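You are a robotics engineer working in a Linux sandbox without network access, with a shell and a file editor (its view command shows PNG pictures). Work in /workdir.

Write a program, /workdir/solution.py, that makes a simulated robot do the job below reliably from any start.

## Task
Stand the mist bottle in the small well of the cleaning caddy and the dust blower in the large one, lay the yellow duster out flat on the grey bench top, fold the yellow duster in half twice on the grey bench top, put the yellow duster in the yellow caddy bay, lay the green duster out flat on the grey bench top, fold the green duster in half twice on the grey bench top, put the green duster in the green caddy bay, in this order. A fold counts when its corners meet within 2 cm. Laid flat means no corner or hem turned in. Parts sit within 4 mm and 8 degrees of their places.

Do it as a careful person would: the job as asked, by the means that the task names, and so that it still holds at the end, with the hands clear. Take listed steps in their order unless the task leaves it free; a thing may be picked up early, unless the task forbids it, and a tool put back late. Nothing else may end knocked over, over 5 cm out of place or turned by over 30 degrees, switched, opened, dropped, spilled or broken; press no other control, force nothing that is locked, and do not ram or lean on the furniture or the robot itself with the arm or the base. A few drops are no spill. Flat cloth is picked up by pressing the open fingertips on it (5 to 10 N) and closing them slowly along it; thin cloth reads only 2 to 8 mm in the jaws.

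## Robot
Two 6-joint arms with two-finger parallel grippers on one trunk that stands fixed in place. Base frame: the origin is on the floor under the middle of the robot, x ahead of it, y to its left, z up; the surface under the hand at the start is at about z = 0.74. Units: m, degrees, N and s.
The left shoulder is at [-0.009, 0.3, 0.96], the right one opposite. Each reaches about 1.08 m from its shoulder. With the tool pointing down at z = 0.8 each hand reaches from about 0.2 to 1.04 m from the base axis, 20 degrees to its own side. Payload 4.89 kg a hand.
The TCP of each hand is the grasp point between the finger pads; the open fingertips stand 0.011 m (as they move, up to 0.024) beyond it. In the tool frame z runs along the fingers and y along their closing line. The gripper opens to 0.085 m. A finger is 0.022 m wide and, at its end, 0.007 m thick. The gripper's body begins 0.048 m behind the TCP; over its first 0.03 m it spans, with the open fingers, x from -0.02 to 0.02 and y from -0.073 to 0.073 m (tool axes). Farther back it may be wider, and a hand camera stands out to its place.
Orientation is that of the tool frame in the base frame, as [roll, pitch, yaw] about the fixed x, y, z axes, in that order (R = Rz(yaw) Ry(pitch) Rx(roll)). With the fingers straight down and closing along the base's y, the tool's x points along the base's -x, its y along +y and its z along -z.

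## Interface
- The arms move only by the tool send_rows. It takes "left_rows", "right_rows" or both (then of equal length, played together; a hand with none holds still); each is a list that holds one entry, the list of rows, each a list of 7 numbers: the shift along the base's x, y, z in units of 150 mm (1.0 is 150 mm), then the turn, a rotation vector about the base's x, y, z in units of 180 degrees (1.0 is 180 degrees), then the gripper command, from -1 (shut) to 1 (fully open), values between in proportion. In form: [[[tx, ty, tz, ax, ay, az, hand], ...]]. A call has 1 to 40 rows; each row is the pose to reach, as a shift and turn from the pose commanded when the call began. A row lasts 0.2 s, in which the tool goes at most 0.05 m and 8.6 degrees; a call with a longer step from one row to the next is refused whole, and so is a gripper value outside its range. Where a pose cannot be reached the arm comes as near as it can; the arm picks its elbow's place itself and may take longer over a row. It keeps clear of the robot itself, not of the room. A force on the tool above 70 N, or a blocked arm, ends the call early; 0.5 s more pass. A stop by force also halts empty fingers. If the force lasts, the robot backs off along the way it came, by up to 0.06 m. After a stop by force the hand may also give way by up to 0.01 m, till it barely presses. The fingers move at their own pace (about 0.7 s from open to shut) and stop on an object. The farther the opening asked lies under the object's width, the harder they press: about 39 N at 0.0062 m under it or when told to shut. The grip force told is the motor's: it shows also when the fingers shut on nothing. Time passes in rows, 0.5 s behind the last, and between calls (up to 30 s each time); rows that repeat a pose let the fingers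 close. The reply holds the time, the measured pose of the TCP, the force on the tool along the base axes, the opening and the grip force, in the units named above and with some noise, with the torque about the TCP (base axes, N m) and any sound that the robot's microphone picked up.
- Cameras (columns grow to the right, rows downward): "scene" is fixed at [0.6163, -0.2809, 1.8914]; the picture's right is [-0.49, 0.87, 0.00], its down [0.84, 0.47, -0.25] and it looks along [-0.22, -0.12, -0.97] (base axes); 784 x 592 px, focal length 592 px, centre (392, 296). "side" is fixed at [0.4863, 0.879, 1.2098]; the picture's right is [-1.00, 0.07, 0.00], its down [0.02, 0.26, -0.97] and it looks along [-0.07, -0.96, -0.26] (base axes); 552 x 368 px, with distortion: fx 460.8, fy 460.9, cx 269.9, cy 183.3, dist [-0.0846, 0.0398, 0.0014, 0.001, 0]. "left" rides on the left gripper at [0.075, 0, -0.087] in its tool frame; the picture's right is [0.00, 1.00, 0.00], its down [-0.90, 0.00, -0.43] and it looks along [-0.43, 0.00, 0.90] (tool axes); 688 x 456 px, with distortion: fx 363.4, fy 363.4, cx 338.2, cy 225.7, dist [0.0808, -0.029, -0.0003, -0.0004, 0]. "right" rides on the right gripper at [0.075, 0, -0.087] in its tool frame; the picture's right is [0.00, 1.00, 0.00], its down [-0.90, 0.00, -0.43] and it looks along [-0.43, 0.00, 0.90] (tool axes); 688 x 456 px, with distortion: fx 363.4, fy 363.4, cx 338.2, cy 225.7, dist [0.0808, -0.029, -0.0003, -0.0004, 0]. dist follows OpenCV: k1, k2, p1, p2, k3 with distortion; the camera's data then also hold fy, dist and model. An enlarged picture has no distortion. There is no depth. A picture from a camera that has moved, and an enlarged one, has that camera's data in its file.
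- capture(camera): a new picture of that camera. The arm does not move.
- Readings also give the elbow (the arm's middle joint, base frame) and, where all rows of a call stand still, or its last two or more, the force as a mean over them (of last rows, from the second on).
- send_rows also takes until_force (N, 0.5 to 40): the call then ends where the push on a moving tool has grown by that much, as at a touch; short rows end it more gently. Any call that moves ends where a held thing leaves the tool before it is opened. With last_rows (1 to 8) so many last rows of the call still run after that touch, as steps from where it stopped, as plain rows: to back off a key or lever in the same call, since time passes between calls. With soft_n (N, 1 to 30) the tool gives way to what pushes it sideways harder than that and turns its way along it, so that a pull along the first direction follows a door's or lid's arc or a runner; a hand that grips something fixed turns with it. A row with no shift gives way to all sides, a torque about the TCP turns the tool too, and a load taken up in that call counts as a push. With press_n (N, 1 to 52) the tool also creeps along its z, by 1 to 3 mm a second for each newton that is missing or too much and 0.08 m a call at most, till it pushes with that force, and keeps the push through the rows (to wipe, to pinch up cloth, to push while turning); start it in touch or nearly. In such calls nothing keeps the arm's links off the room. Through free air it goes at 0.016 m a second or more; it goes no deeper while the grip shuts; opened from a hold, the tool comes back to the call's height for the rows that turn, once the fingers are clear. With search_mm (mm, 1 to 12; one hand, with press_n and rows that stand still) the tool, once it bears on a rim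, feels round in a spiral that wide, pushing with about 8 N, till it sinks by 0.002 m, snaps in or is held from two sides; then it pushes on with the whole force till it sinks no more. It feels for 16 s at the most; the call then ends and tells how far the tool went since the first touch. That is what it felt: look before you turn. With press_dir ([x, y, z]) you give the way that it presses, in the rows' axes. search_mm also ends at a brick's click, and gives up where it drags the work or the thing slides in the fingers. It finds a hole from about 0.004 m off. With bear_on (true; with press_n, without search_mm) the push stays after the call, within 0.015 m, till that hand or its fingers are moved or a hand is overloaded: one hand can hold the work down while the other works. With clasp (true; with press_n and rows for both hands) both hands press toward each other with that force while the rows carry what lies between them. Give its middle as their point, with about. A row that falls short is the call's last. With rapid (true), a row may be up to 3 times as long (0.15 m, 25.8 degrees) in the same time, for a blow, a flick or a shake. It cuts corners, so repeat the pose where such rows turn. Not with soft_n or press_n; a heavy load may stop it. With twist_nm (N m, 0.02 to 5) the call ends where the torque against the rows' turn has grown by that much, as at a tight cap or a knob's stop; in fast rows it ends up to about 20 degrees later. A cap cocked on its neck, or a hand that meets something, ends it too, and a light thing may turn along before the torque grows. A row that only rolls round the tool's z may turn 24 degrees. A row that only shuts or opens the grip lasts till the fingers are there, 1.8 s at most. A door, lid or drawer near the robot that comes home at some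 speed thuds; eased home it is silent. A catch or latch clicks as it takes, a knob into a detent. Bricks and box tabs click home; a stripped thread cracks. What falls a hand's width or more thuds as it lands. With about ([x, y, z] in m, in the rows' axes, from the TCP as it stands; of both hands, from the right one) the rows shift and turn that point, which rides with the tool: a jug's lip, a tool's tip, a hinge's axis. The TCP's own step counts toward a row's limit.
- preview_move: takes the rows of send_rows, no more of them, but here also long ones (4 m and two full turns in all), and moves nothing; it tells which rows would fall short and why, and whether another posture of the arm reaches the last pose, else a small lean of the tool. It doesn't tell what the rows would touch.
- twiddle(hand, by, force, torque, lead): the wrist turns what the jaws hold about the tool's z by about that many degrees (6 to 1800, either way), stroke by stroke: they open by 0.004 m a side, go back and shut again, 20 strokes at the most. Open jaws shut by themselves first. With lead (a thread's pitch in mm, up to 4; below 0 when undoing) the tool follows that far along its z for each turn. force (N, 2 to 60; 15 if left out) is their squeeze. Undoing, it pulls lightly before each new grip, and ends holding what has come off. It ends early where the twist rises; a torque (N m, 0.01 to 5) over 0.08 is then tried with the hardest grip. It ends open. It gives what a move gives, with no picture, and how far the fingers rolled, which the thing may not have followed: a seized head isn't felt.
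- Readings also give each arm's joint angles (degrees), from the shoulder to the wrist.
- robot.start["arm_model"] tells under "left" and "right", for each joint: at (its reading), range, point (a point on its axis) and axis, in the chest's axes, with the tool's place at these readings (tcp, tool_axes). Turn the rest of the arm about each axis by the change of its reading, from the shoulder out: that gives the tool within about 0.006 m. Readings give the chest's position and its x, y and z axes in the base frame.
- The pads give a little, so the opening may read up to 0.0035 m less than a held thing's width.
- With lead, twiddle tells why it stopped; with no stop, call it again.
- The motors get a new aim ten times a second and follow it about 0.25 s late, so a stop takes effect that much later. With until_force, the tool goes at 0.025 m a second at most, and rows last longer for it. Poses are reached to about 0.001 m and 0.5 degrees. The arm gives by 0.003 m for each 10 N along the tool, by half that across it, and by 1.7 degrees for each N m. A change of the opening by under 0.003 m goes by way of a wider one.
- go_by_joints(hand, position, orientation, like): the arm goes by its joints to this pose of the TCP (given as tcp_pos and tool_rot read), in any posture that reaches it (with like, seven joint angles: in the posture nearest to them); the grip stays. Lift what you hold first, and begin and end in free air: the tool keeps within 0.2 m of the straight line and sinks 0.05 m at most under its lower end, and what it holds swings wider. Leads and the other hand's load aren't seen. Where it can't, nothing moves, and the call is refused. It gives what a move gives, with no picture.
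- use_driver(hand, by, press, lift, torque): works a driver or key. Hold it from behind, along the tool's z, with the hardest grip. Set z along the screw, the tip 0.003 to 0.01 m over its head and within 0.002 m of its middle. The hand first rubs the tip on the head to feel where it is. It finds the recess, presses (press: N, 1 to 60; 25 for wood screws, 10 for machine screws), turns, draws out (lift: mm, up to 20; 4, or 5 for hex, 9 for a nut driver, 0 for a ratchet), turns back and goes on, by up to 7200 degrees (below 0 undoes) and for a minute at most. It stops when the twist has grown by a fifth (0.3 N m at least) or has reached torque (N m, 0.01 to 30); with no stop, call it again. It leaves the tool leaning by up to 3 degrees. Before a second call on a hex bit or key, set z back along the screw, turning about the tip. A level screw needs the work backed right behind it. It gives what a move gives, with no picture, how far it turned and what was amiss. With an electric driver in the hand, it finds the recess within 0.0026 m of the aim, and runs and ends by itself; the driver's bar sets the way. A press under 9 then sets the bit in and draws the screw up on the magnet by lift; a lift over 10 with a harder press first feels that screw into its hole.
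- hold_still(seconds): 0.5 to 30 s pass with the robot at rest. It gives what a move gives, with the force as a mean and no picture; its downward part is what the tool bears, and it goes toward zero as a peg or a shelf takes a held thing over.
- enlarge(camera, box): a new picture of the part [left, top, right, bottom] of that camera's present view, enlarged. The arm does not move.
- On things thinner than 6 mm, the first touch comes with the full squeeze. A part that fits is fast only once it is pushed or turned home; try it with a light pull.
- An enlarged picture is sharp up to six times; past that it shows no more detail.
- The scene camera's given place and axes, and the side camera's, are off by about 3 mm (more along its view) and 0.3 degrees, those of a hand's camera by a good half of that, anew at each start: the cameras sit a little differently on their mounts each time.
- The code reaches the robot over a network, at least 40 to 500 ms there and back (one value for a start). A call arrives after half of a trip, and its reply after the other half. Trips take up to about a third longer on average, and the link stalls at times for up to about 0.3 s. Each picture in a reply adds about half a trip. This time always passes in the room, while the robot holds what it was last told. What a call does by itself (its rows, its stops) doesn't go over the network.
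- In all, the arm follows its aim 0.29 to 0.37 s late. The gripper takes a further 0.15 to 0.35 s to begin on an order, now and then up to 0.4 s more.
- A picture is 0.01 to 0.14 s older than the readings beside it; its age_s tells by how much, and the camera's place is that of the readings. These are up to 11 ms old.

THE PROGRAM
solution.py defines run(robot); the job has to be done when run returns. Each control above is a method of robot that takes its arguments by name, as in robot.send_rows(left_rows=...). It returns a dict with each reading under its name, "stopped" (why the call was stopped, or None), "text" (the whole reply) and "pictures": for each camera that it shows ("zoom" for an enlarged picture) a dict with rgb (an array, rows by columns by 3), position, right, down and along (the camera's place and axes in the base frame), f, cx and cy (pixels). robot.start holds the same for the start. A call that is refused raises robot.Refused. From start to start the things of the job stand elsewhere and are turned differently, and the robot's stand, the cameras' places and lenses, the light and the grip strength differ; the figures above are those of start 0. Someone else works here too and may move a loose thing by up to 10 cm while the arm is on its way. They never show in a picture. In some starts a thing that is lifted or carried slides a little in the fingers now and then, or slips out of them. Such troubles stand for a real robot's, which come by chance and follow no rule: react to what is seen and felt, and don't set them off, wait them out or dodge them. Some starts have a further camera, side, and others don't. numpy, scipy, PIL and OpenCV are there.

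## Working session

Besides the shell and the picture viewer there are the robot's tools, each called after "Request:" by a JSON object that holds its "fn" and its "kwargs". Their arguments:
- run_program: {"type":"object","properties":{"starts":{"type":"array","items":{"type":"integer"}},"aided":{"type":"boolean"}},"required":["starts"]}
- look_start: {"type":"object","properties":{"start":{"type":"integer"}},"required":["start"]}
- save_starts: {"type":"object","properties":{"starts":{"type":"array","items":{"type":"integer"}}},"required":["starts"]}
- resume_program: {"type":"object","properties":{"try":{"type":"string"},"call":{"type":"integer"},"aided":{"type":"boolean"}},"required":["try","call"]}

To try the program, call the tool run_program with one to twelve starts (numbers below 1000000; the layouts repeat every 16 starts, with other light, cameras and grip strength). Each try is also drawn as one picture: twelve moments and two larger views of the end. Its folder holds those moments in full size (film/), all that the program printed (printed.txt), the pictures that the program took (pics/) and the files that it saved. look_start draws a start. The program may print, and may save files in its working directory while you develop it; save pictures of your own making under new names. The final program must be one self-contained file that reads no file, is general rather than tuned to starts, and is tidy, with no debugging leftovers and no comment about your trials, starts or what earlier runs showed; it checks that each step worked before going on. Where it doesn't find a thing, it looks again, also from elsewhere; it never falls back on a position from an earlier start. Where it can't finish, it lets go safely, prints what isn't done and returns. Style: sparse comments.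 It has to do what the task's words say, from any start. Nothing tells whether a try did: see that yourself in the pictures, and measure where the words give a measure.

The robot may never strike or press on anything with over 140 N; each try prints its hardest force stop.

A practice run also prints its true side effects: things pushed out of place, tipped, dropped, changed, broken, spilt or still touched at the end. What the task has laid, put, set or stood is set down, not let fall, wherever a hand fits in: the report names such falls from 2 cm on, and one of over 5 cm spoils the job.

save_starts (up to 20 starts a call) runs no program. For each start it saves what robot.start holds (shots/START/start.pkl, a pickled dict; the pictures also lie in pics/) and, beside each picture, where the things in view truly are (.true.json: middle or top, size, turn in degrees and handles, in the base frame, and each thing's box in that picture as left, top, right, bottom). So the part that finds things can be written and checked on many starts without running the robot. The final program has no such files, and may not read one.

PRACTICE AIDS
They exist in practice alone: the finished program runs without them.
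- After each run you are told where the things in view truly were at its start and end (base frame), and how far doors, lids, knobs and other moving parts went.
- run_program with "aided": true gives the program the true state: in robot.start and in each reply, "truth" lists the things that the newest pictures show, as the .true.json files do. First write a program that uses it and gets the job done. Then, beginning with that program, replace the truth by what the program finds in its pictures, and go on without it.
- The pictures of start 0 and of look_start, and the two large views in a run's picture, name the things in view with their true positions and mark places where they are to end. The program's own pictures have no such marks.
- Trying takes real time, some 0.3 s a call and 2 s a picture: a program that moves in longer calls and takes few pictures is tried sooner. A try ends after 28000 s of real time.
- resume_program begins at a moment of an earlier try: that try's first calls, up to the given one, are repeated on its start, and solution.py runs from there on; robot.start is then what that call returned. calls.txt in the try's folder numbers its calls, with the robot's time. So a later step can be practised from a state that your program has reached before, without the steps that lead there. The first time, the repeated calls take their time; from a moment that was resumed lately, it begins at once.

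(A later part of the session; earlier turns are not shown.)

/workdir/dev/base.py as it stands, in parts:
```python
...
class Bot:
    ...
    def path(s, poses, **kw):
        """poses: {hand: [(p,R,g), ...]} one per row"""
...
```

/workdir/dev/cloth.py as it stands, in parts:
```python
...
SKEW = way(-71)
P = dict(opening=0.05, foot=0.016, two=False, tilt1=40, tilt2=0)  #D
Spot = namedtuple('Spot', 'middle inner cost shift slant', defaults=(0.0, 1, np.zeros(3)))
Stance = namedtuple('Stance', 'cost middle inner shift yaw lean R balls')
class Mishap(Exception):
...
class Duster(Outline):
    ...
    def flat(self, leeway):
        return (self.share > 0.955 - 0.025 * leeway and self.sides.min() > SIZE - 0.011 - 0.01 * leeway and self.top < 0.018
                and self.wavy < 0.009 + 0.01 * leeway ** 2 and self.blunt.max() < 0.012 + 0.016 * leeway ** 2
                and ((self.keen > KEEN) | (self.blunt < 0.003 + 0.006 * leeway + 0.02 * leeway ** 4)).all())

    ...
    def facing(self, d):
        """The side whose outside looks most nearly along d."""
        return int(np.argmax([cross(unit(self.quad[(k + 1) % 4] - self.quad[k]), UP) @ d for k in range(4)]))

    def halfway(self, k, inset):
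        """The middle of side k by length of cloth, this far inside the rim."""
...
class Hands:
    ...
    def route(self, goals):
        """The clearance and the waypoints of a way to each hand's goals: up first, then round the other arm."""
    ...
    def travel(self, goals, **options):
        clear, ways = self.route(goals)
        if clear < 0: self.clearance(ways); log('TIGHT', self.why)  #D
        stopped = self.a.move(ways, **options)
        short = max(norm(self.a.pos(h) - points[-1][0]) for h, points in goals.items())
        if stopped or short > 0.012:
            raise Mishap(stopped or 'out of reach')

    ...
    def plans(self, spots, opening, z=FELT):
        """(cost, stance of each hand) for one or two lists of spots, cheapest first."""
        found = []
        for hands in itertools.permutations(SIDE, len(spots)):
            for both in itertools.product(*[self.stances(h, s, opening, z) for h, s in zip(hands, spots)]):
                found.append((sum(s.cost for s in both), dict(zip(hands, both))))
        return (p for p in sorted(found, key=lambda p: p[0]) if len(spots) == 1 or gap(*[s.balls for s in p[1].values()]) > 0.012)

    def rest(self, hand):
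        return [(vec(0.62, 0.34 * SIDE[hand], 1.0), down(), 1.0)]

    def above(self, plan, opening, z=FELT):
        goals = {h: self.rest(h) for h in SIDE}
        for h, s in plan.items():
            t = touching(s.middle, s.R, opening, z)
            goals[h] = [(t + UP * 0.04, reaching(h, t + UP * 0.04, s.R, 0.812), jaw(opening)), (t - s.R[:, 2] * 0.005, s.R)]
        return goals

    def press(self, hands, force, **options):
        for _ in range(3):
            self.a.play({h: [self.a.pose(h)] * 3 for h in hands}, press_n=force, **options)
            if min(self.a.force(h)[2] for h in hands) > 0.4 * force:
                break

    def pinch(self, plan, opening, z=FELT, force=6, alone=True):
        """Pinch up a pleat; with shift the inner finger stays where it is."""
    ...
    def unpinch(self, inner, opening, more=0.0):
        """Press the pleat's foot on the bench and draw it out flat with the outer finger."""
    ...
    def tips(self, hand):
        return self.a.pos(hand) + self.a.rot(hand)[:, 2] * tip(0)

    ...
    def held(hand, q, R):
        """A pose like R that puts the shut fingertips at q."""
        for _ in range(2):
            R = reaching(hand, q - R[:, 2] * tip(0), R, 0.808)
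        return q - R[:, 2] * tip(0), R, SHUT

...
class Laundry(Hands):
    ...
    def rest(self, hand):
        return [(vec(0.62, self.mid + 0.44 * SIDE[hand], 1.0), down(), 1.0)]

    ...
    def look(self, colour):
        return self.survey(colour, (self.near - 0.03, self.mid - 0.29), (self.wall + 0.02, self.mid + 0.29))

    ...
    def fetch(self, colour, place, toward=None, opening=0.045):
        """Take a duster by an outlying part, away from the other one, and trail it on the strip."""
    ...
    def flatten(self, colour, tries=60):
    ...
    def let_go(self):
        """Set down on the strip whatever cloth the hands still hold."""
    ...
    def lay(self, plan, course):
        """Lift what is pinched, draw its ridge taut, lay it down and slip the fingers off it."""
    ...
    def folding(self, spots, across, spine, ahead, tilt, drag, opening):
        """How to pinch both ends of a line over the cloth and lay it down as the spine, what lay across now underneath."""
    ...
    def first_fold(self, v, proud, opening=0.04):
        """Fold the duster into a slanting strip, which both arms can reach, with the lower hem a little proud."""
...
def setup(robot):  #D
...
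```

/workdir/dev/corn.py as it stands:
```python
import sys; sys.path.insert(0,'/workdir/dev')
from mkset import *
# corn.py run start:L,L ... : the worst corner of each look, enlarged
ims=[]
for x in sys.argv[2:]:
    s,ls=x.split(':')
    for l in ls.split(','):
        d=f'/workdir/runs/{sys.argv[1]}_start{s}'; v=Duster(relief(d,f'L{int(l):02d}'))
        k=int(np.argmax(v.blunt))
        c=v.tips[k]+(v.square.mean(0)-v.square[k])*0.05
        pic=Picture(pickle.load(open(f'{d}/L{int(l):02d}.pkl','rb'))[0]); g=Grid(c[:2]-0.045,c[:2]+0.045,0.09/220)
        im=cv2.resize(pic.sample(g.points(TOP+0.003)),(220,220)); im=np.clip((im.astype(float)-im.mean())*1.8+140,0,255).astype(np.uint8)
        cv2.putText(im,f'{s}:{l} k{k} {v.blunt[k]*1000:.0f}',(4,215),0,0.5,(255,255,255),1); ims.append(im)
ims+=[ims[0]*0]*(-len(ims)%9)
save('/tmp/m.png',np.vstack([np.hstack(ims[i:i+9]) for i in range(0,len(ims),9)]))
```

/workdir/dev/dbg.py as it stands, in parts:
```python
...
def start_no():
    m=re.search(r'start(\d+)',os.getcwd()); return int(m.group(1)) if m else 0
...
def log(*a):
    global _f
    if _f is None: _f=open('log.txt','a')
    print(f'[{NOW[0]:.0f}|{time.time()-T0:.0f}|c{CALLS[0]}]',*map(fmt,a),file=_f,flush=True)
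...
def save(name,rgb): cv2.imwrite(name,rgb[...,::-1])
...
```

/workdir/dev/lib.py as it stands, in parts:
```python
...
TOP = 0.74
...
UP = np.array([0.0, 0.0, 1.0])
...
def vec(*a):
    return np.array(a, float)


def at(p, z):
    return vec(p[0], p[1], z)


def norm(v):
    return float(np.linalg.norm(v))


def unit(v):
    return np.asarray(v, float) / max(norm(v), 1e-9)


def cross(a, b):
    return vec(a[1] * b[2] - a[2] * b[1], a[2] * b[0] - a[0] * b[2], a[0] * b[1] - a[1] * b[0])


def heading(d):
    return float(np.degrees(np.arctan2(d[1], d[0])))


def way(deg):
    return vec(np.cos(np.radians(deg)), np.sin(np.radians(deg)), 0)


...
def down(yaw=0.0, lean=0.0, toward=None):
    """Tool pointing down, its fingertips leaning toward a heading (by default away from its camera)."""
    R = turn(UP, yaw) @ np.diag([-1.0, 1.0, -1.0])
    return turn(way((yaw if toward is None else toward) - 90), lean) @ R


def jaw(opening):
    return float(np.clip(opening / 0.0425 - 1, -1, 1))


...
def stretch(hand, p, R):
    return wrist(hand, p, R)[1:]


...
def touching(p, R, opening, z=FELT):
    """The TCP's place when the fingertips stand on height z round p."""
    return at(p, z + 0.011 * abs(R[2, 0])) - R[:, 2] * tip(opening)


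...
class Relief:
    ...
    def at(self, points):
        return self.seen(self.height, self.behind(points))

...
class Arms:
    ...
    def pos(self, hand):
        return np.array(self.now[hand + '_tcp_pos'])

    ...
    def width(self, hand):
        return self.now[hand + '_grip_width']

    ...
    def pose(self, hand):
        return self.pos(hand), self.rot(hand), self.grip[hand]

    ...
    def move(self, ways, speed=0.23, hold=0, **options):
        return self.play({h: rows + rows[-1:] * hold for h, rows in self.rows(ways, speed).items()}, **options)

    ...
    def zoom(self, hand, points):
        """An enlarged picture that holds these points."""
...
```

View /tmp/m.png

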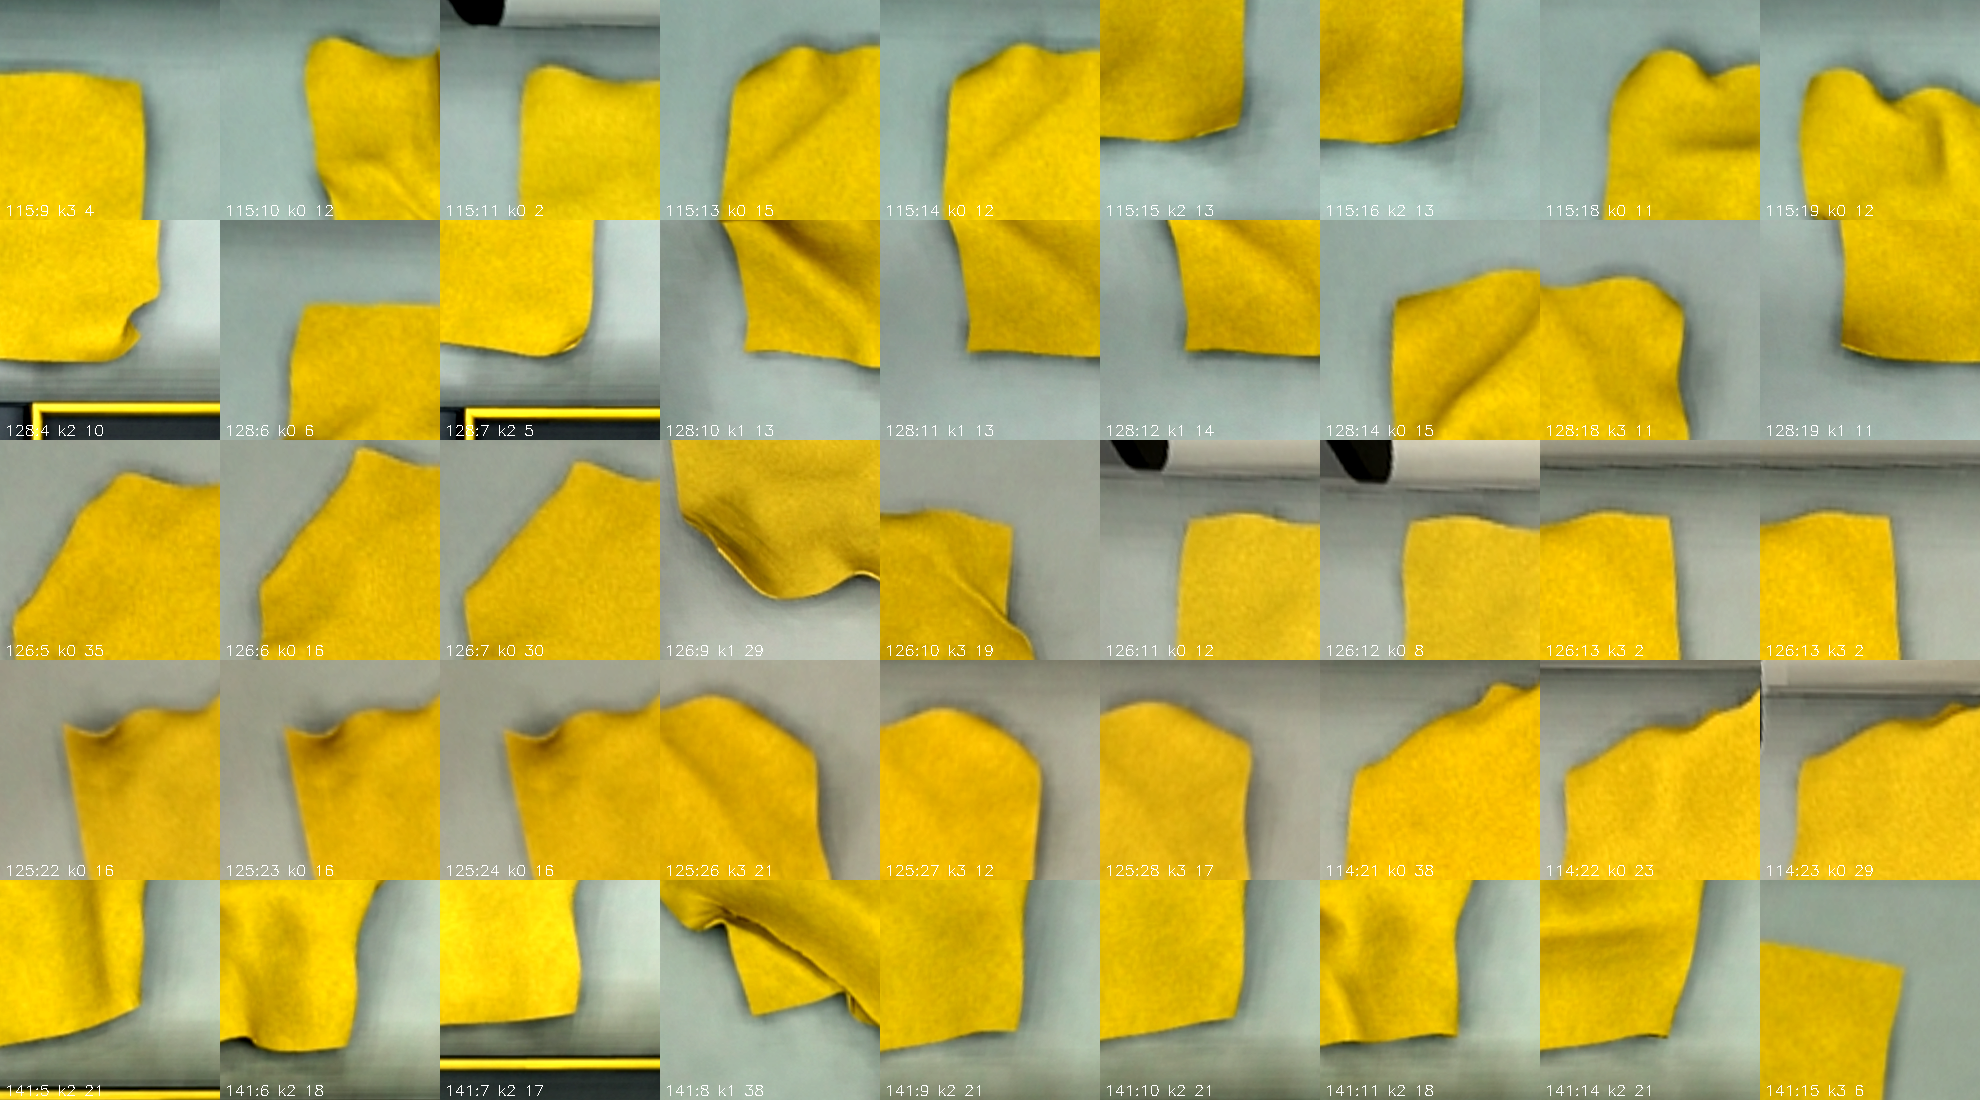

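```bash
cd /workdir/runs; for r in 006 007 008 009 010 011; do echo "== $r"; cat $(ls -d ${r}_* | head -1)/solution.py | cut -c1-190; done | head -170; grep -n "opening" ../dev/cloth_015.py | grep def
```

```text
== 006
import sys; sys.path.insert(0,'/workdir/dev')
from base import *
def run(robot):
    b=Bot(robot)
    cam=b.see('right')
    zoom_at(b,'right',cam,V(0.794,0.13,0.745),0.05); zoom_at(b,'right',cam,V(0.75,-0.15,0.745),0.05)
    B=V(0.948,0.004,0); C=V(0.749,-0.186,0); e=unit(B-C); n=V(-e[1],e[0],0)
    b.move(left=[(V(.7,.25,1.0),down(0)),(V(.85,.1,0.9),reach('left',V(.85,.1,0.9),0))],right=[(V(.74,-.17,0.9),down(0))])
    pinch(b,{'left':(B-e*0.032+n*0.013,e),'right':(C+e*0.032+n*0.013,e)})
    b.see('right'); b.see('left')
    L,Rr=b.pos('left'),b.pos('right')
    b.move(left=[(L+V(0,0,.03),None)],right=[(Rr+V(0,0,.03),None)],speed=0.1)
    b.log(b.state('left'),b.state('right'))
    b.path({h:[(b.pos(h),b.rot(h),G(0.0032)),(b.pos(h),b.rot(h),-1)] for h in ('left','right')})
    b.log(b.state('left'),b.state('right'))
    def both(x,z,y=-0.05,d=0.21):
        return {h:(V(x,y+SIDE[h]*d/2,z),reach(h,V(x,y+SIDE[h]*d/2,z),0)) for h in SIDE}
    b.move(**both(0.8,1.08),speed=0.15); b.log(b.state('left'),b.state('right'))
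    b.see('side'); b.see('right'); b.see('scene')
    for d in (0.22,0.23):
        b.move(**both(0.8,1.08,d=d),hold=3); b.log(d,b.r['left_mean force'],b.r['right_mean force'])
    b.move(**both(0.94,1.05,d=0.22))
    b.move(**both(0.94,1.02,d=0.22))
    b.move(**both(0.70,0.78,d=0.22),speed=0.15)
    b.move(**both(0.67,0.768,d=0.22),speed=0.1)
    b.see('right'); b.see('left')
    b.path({h:[(b.pos(h),b.rot(h),-1)]*2 for h in SIDE},press_n=3)
    b.path({h:[(b.pos(h),b.rot(h),G(0.05))] for h in SIDE},press_n=3)
    b.log(b.state('left'),b.state('right'))
    b.move(**{h:[(b.pos(h)+V(0,0,.08),None)] for h in SIDE})
    b.move(left=[(V(.6,.3,1.05),down(0))])
    view(b,'a')
== 007
import sys; sys.path.insert(0,'/workdir/dev')
from base import *
def run(robot):
    b=Bot(robot)
    B=V(0.955,-0.055,0); C=V(0.70,-0.168,0); e=unit(B-C); n=V(-e[1],e[0],0)
    b.move(left=[(V(.7,.25,1.0),down(0)),(V(.85,.1,0.9),reach('left',V(.85,.1,0.9),0))],right=[(V(.74,-.17,0.9),down(0))])
    pinch(b,{'left':(B-e*0.032+n*0.013,-e),'right':(C+e*0.032+n*0.013,e)})
    b.see('right'); b.see('left')
    L,Rr=b.pos('left'),b.pos('right')
    b.move(left=[(L+V(0,0,.03),None)],right=[(Rr+V(0,0,.03),None)],speed=0.1)
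    b.log(b.state('left'),b.state('right'))
    tighten(b,SIDE)
    def both(x,z,y=-0.12,d=0.17):
        return {h:(V(x,y+SIDE[h]*d/2,z),reach(h,V(x,y+SIDE[h]*d/2,z),0)) for h in SIDE}
    b.move(**both(0.8,1.08),speed=0.15); b.log(b.state('left'),b.state('right'))
    b.see('side'); b.see('right'); b.see('scene')
    for d in (0.18,0.19,0.2,0.21,0.22,0.23):
        b.move(**both(0.8,1.08,d=d),hold=3); b.log(d,b.r['left_mean force'],b.r['right_mean force'])
        if abs(b.r['left_mean force'][1])>1: break
    b.see('right'); b.see('scene')
    b.move(**both(0.94,1.05,d=d))
    b.move(**both(0.94,1.02,d=d))
    b.move(**both(0.70,0.78,d=d),speed=0.15)
    b.move(**both(0.67,0.768,d=d),speed=0.1)
    b.see('right'); b.see('left')
    b.path({h:[(b.pos(h),b.rot(h),-1)]*2 for h in SIDE},press_n=3)
    b.path({h:[(b.pos(h)+V(0,SIDE[h]*0.025*i/4,0),b.rot(h),G(0.05*i/4)) for i in range(1,5)] for h in SIDE},press_n=3)
    b.log(b.state('left'),b.state('right'))
    b.move(**{h:[(b.pos(h)+V(0,0,.08),None)] for h in SIDE})
    b.move(left=[(V(.6,.3,1.05),down(0))])
    view(b,'a',(0.8,-0.12))
== 008
import sys; sys.path.insert(0,'/workdir/dev')
from base import *
def run(robot):
    b=Bot(robot)
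    B=V(0.955,-0.055,0); C=V(0.70,-0.168,0); e=unit(B-C); n=V(-e[1],e[0],0)
    b.move(left=[(V(.7,.25,1.0),down(0)),(V(.85,.1,0.9),reach('left',V(.85,.1,0.9),0))],right=[(V(.74,-.17,0.9),down(0))])
    pinch(b,{'left':(B-e*0.032+n*0.013,-e),'right':(C+e*0.032+n*0.013,e)})
    b.see('right'); b.see('left')
    L,Rr=b.pos('left'),b.pos('right')
    b.move(left=[(L+V(0,0,.03),None)],right=[(Rr+V(0,0,.03),None)],speed=0.1)
    b.log(b.state('left'),b.state('right'))
    def both(x,z,y=-0.12,d=0.17):
        return {h:(V(x,y+SIDE[h]*d/2,z),reach(h,V(x,y+SIDE[h]*d/2,z),0)) for h in SIDE}
    b.move(**both(0.8,1.08),speed=0.15); b.log(b.state('left'),b.state('right'))
    b.see('side'); b.see('right'); b.see('scene')
    for d in (0.18,0.19,0.2,0.21,0.22,0.23):
        b.move(**both(0.8,1.08,d=d),hold=3); b.log(d,b.r['left_mean force'],b.r['right_mean force'])
        if abs(b.r['left_mean force'][1])>1: break
    b.see('right'); b.see('scene')
    b.move(**both(0.94,1.05,d=d))
    b.move(**both(0.94,1.02,d=d))
    b.move(**both(0.70,0.78,d=d),speed=0.15)
    b.move(**both(0.67,0.768,d=d),speed=0.1)
    b.see('right'); b.see('left')
    b.path({h:[(b.pos(h),b.rot(h),-1)]*2 for h in SIDE},press_n=3)
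    b.path({h:[(b.pos(h)+V(0,SIDE[h]*0.025*i/4,0),b.rot(h),G(0.05*i/4)) for i in range(1,5)] for h in SIDE},press_n=3)
    b.log(b.state('left'),b.state('right'))
    b.move(**{h:[(b.pos(h)+V(0,0,.08),None)] for h in SIDE})
    b.move(left=[(V(.6,.3,1.05),down(0))])
    view(b,'a',(0.8,-0.12))
== 009
import sys; sys.path.insert(0,'/workdir/dev')
from base import *
def run(robot):
    b=Bot(robot); h='right'
    B=V(0.955,-0.055,0); C=V(0.70,-0.168,0); e=unit(B-C); A=V(0.85,0.07,0); f=unit(B-A)
    b.move(left=[(V(.6,.3,1.05),down(0))])
    c=V(0.915,-0.045,0); out=unit(e+f)
    im,P=close_look(b,h,c,'a0')
    def cycle(k,p,d,w,rev):
        pinch(b,{h:(p,d)},w=w); q=b.pos(h)
        save(f'p{k}.png',b.see(h).rgb)
        b.move(right=[(q+V(0,0,0.04),None),(q+V(0,0,0.002),None)],speed=0.1); b.log(b.state(h))
        if rev: unpinch(b,{h:d},w=w)
        else:
            b.move(right=[(q+V(0,0,0.005),None)]); b.jaws(h,0.04)
        im,P=close_look(b,h,c,f'a{k}'); return tip_of(im,P,out)
    B=cycle(1,B-f*0.032-e*0.013,-f,0.05,True)
    B=cycle(2,B-f*0.012-e*0.015,-f,0.05,True)
    B=cycle(3,B-out*0.022,-out,0.05,True)
    B=cycle(4,B-f*0.032-e*0.013,-f,0.05,False)
== 010
import sys; sys.path.insert(0,'/workdir/dev')
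from base import *
def run(robot):
    b=Bot(robot); h='right'; c=(0.81,-0.02)
    b.move(left=[(V(.6,.35,1.05),down(0))])
    view(b,'a0',c,stereo=True)
    spread(b,h,V(0.77,-0.12,0),V(-0.07,-0.048,0)); view(b,'a1',c)
    spread(b,h,V(0.825,0.065,0),V(0.2,1,0)); view(b,'a2',c)
    slide(b,h,V(0.755,-0.02,0),V(0.83,-0.02,0),press=3); view(b,'a3',c)
    slide(b,h,V(0.83,-0.02,0),V(0.76,-0.02,0),press=8); view(b,'a4',c)
== 011
import sys; sys.path.insert(0,'/workdir/dev')
from cloth import *
def run(robot):
    v=int(open('/workdir/dev/counter').read()); open('/workdir/dev/counter','w').write(str(v+1))
    w=Work(robot); a=w.a
    B=vec(0.955,-0.055,0); C=vec(0.70,-0.168,0); e=unit(B-C); n=vec(-e[1],e[0],0)
    a.move({'left':[(vec(.7,.25,1.0),down(0))],'right':[(vec(.74,-.17,0.9),down(0))]})
    if v%2==0:
        spec={'left':(B-e*0.032+n*0.011,-e),'right':(C+e*0.032+n*0.013,e)}
    else:
        spec={'left':(B+unit(n-e)*0.04,unit(n-e)),'right':(C+e*0.032+n*0.013,e)}
    w.pinch(spec)
    R0={h:a.rot(h) for h in SIDE}; P={h:a.pos(h)+a.rot(h)[:,2]*tip(0) for h in SIDE}
    spin=90-heading(P['left']-P['right']); d=norm(P['left']-P['right']); log('spin',spin,'d',d)
    yaw={h:wrap(heading(spec[h][1])-90,180)+spin for h in SIDE}
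    ways={h:turn(UP,spin)@spec[h][1] for h in SIDE}
    def both(x,z,d,lean=0,flat=False):
        out={}
        for h in SIDE:
            q=vec(x,w.mid+SIDE[h]*d/2,z)
            R=level(h,q+UP*0.02,yaw[h]) if flat else reaching(h,q+UP*0.02,down(yaw[h]))
            out[h]=[(q-R[:,2]*tip(0),R)]
        return out
    a.move({h:[(a.pos(h)+UP*0.04,)] for h in SIDE},speed=0.12)
    a.move(both(0.8,1.06,d)); log(state(a,'left'),state(a,'right'))
    for d in np.arange(d+0.005,0.25,0.008):
        a.move(both(0.8,1.06,d),hold=2); f=(a.force('right')-a.force('left'))[1]/2; log(d,f)
        if abs(f)>1.2: break
    d-=0.005
    a.move(both(w.near+0.02,1.06,d)); a.see('side'); a.see('left')
    for x,z in ((0.07,1.0),(0.14,0.92),(0.22,0.83),(0.28,0.77)):
        a.move(both(w.near+x,z,d),speed=0.15); a.see('side')
    a.move(both(w.near+0.31,0.75,d,flat=True),speed=0.1); a.see('side'); a.see('left'); a.see('right')
    a.move(both(w.near+0.315,FELT+0.003,d,flat=True),speed=0.1)
    w.unpinch(ways)
    r=w.look('yellow')
    m=w.mid; x=w.near+0.30
    w.stroke('left',vec(x,m+0.03,0),vec(x,m-0.05,0),vec(x+0.01,m-0.16,0))
    w.stroke('right',vec(x,m-0.03,0),vec(x,m+0.05,0),vec(x+0.01,m+0.16,0))
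    r=w.look('yellow')
79:    def spots(self, i, opening):
161:    def stances(self, hand, spots, opening, z=FELT, shift=1):
176:    def plans(self, spots, opening, z=FELT, shift=1):
187:    def above(self, plan, opening, z=FELT):
197:    def pinch(self, plan, opening, z=FELT, shift=1, force=7, step=0.006):
211:    def unpinch(self, inner, opening):
290:    def trail(self, hand, inner, opening, length=0.38):
310:    def lifting(self, plan, opening):
320:    def choose(self, v, opening):
346:    def spread(self, plan, away, opening):
487:    def fold(self, v, k, hands, spine, ahead, tilt, opening=0.04):
```

```bash
cd /workdir; sed -i 's/k=int(np.argmax(v.blunt))/k=int(np.argmin(v.keen))/; s/{v.blunt\[k\]\*1000:.0f}/b{v.blunt[k]*1000:.0f} {v.keen[k]:.0f}/' dev/corn.py; python3 dev/corn.py 019 115:9,10,11,14,15,16,18,22,27 128:4,7,10,11,12,14,18,22,24 125:22,23,24,26,27,28 130:21,22,23,25,26,27 116:7,8,9,11,13,15,27,28,29 141:5,6,7 114:21,23,25,27,28,31 131:13,14,15
```

```text
(no output)
```

View /tmp/m.png

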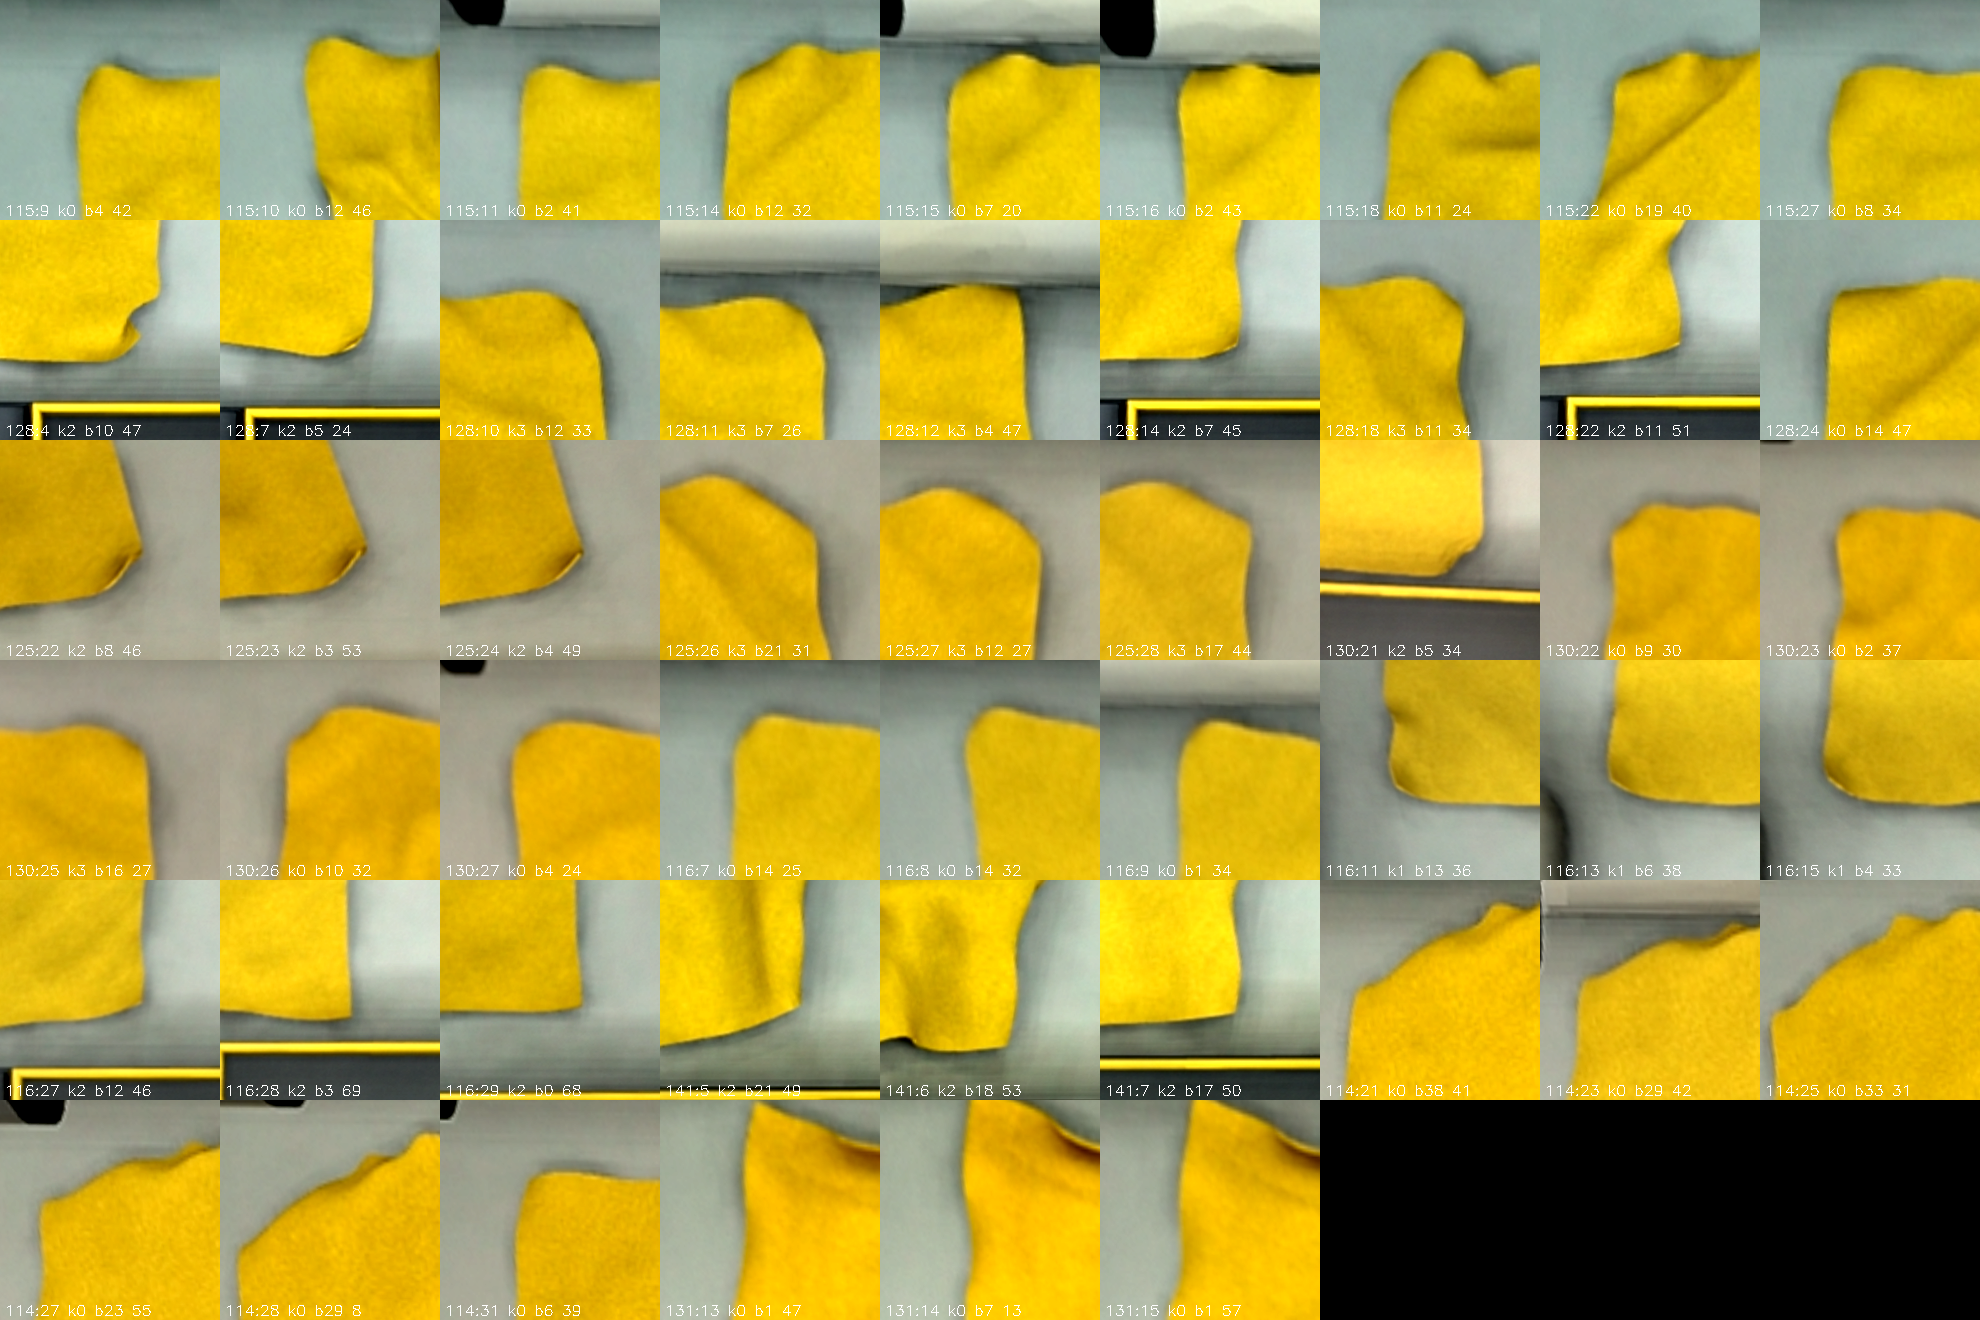

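```bash
cd /workdir; cat > solution.py <<'EOF'
import sys; sys.path.insert(0,'/workdir/dev')
from cloth import *
import cloth
def shot(a,h,name,c,half):
    p=a.zoom(h,[c+vec(x,y,0)*half for x in(-1,1) for y in(-1,1)]); save(name+'.png',p.rgb)
def aim(target,dist,yaw,pitch):
    R=down(yaw,pitch-25.5); along=R@unit(vec(-.43,0,.9))
    return target-along*dist-R@vec(.075,0,-.087),R,1.0
def close(w,name,c,dist,yaw,pitch,half):
    try: w.travel({'left':[aim(c,dist,yaw,pitch)],'right':w.rest('right')},hold=2)
    except Mishap as e: log('noview',e)
    shot(w.a,'left',f'{name}{w.n:02d}',c,half)
def single(w,spot,o):
    for _,plan in itertools.islice(w.plans([[spot]],o),8):
        if w.route(w.above(plan,o))[0]>0: return plan,next(iter(plan))
    raise Mishap('cannot')
def cure(w,v,k,kind,name):
    a=w.a; out=unit(v.square[k]-v.square.mean(0)); t=v.tips[k]; side=cross(out,UP)
    if kind in 'ABE':
        p=t-out*{'A':0.016,'B':0.006,'E':0.004}[kind]
        plan,h=single(w,Spot(p,out if abs(out[1])>abs(out[0]) else side),0.0)
        g=w.above(plan,0.0); w.travel({x:y[:1] for x,y in g.items()}); w.travel({h:g[h][1:]})
        w.press([h],25,press_dir=[0,0,-1]); p0,R0,_=a.pose(h); q=w.tips(h)
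        if kind=='B':
            pts=[(p0+d*0.006,) for d in (out,side,-out,-side,out,side,-out,0*out)]
        else: pts=[(p0+out*(0.02 if kind=='A' else -0.025),)]
        a.move({h:pts},speed=0.025,press_n=25,press_dir=[0,0,-1])
        a.move({h:[(a.pos(h)+UP*0.03,),(None,None,jaw(0.05))]})
    else:
        o=0.045
        plan,h=single(w,Spot(t-out*0.012,-out,0,-0.0) if kind=='C' else Spot(t-out*0.013,side,0,0),o)
        w.pinch(plan,o,force=9); log('w',a.width(h))
        a.move({h:[(a.pos(h)+UP*0.025+out*0.01,),(None,None,jaw(0.05))]},speed=0.08,hold=2)
    shot(a,h,name,at(t,TOP+0.005),0.03)
VAR=[('a',.04,9,0,.013),('a',.07,9,0,.013),('a',.04,22,0,.013),('a',.07,22,24,.009),('a',.07,4,0,.013),('p',.06,9,0,.008),('p',.05,9,0,.035),('a',.055,9,16,.002)]
@guarded
def run(robot):
    w,T=setup(robot); a=w.a; P['limit']=1100; P['tilt2']=25; rng=np.random.default_rng(start_no()); fake=os.environ.get('FAKE')
    colour='yellow'; place=np.array(T[colour+' duster']['centre']); log('STEP',colour)
    for _ in range(3):
        try: w.fetch(colour,place); break
        except Mishap as e: log('MISHAP',e); w.let_go()
    cloth.KEEN=0
    v=w.flatten(colour)
    if not v: return
    for i,kind in enumerate(rng.permutation(list('ABCDE'))):
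        k=int(np.argmin(v.keen))
        if (v.keen[k]>50 and not fake) or time.time()-T0>1150: break
        try:
            if i==0:
                plan,h=single(w,Spot(v.tips[k],way(90)),0.05); w.travel({x:y[:1] for x,y in w.above(plan,0.05).items()},hold=2); shot(a,h,f'K{w.n:02d}_0',at(v.tips[k],TOP+0.005),0.03)
            log('CURE',kind,k,v.keen[k]); cure(w,v,k,kind,f'K{w.n:02d}_{kind}')
        except Mishap as e: log('MISHAP',e); w.let_go()
        v=w.look(colour)
    if not v.flat(0.3):
        P['limit']=1400; v=w.flatten(colour)
        if not v: return
    log('FOLD',0)
    w.first_fold(v,0.0); v=w.look(colour)
    close(w,'E',v.halfway(v.facing(-SKEW),0)+UP*TOP,0.33,-71,50,0.11)
    for i,n in enumerate(rng.permutation(len(VAR))):
        if time.time()-T0>1650: break
        kind,o,F,lean,inset=VAR[n]; k=v.facing(-SKEW); along=unit(v.quad[(k+1)%4]-v.quad[k]); u=cross(UP,along)
        p=v.halfway(k,0)+along*(0.065,-0.055)[i%2]; rim=v.xy[np.argmin(np.linalg.norm(v.xy-p,axis=1))]; p=rim+u*inset
        if kind=='a': s=Stance(0,p,along,0,heading(u),lean,down(heading(u),lean),None)
        else:
            yaw=heading(u)+90; lean=next((l for l in range(0,41,8) if stretch('left',touching(p,down(yaw,l),o)+UP*0.04,down(yaw,l))[0]<0.8),40); s=Stance(0,p,u,0,yaw,lean,down(yaw,lean),None)
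        try:
            if stretch('left',touching(p,s.R,o)+UP*0.02,s.R)[0]>0.812: raise Mishap('far')
            w.pinch({'left':s},o,force=F); w0=a.width('left'); q=at(a.pos('left'),touching(p,s.R,0)[2])
            up=w.held('left',w.tips('left')+UP*0.045,s.R); a.move({'left':[up]},speed=0.1,hold=2)
            log('TRY',n,i,w0,a.width('left')); shot(a,'left',f'T{i}_v{n}_{w0*1000:.1f}',at(rim,TOP+0.02),0.045)
            a.move({'left':[(q+UP*0.003,s.R)]},speed=0.08); w.unpinch({'left':0*u},o); a.move({'left':[(a.pos('left')+UP*0.03,)]})
        except Mishap as e: log('MISHAP',n,e); w.let_go()
        if i%2: v=w.look(colour)
    v=w.look(colour)
    try:
        o=0.07; k=v.facing(SKEW); spine,edge=v.halfway(k,0.0),v.halfway(k+2,0.0); u=unit(spine-edge); across=cross(u,UP)
        spots=[Spot(spine-u*0.009,across,0,0,-u*0.13),Spot(edge+u*0.013,across,0,0,u*0.2)]
        plan,course=w.folding(spots,across,vec(w.near+0.04,w.mid,0),way(180),25,0.07,o)
        if start_no()%2:
            w.pinch({'right':plan['right']},o,force=9); w.pinch({'left':plan['left']},o,force=9,alone=False)
        else: w.pinch(plan,o,force=9)
        log('CATCH',a.width('left')); w.lay(plan,course); v=w.look(colour); close(w,'F',at(v.middle,TOP),0.36,-90,40,0.085)
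    except Mishap as e: log('MISHAP',e)
EOF
for L in 0 2 3 12; do python3 dev/fake.py $L 2>&1 | tail -8; grep -E "tilt |MISHAP|TIGHT|noview|cannot|stance" /tmp/fake/000_start$L/log.txt | cut -c1-200; done
```

```text
                                                                   ~~~~~~~~^^^^^^^^^^^^^^
  File "/workdir/dev/cloth.py", line 196, in travel
    clear, ways = self.route(goals)
                  ~~~~~~~~~~^^^^^^^
  File "/workdir/dev/cloth.py", line 180, in route
    (p, R, _), (q, S, g) = self.a.pose(h), points[0]
               ^^^^^^^^^
ValueError: not enough values to unpack (expected 3, got 2)
                                                                   ~~~~~~~~^^^^^^^^^^^^^^
  File "/workdir/dev/cloth.py", line 196, in travel
    clear, ways = self.route(goals)
                  ~~~~~~~~~~^^^^^^^
  File "/workdir/dev/cloth.py", line 180, in route
    (p, R, _), (q, S, g) = self.a.pose(h), points[0]
               ^^^^^^^^^
ValueError: not enough values to unpack (expected 3, got 2)
                                                                   ~~~~~~~~^^^^^^^^^^^^^^
  File "/workdir/dev/cloth.py", line 196, in travel
    clear, ways = self.route(goals)
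                  ~~~~~~~~~~^^^^^^^
  File "/workdir/dev/cloth.py", line 180, in route
    (p, R, _), (q, S, g) = self.a.pose(h), points[0]
               ^^^^^^^^^
ValueError: not enough values to unpack (expected 3, got 2)
                                                                   ~~~~~~~~^^^^^^^^^^^^^^
  File "/workdir/dev/cloth.py", line 196, in travel
    clear, ways = self.route(goals)
                  ~~~~~~~~~~^^^^^^^
  File "/workdir/dev/cloth.py", line 180, in route
    (p, R, _), (q, S, g) = self.a.pose(h), points[0]
               ^^^^^^^^^
ValueError: not enough values to unpack (expected 3, got 2)
```

```bash
cd /workdir; python3 - <<'EOF'
s=open('solution.py').read()
s=s.replace("g=w.above(plan,0.0); w.travel({x:y[:1] for x,y in g.items()}); w.travel({h:g[h][1:]})","w.travel(w.above(plan,0.0))")
open('solution.py','w').write(s)
EOF
for L in 0 2 3 12; do python3 dev/fake.py $L 2>&1 | tail -8; grep -E "tilt |MISHAP|TIGHT|noview|cannot|stance" /tmp/fake/000_start$L/log.txt | cut -c1-200; done
```

```text
ok 0 481
[238|20|c145] tilt 20 0.03333 {left:(-88.71 0) right:(91.29 0)} (72 76 72 75)
[449|29|c286] tilt 25 0.7 {right:(-70.59 -24) left:(-250.6 -24)} (19 32 19 32)
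ok 2 477
[236|20|c143] tilt 20 -0.09042 {left:(90.96 0) right:(90.96 0)} (72 72 72 74)
[445|30|c284] tilt 25 0.09692 {right:(-69.69 -8) left:(-69.69 16)} (20 32 20 32)
ok 3 370
[113|13|c73] tilt 20 0.1667 {left:(-89.37 0) right:(90.63 0)} (72 78 72 74)
[329|22|c214] tilt 15 0.8959 {right:(-69.59 -8) left:(-69.59 16)} (21 25 21 25)
ok 12 902
[658|48|c404] tilt 20 -0.1001 {left:(89.99 0) right:(89.99 0)} (71 71 71 73)
[871|57|c545] tilt 25 0.09832 {right:(-69.83 -8) left:(-69.83 16)} (20 32 20 32)
```

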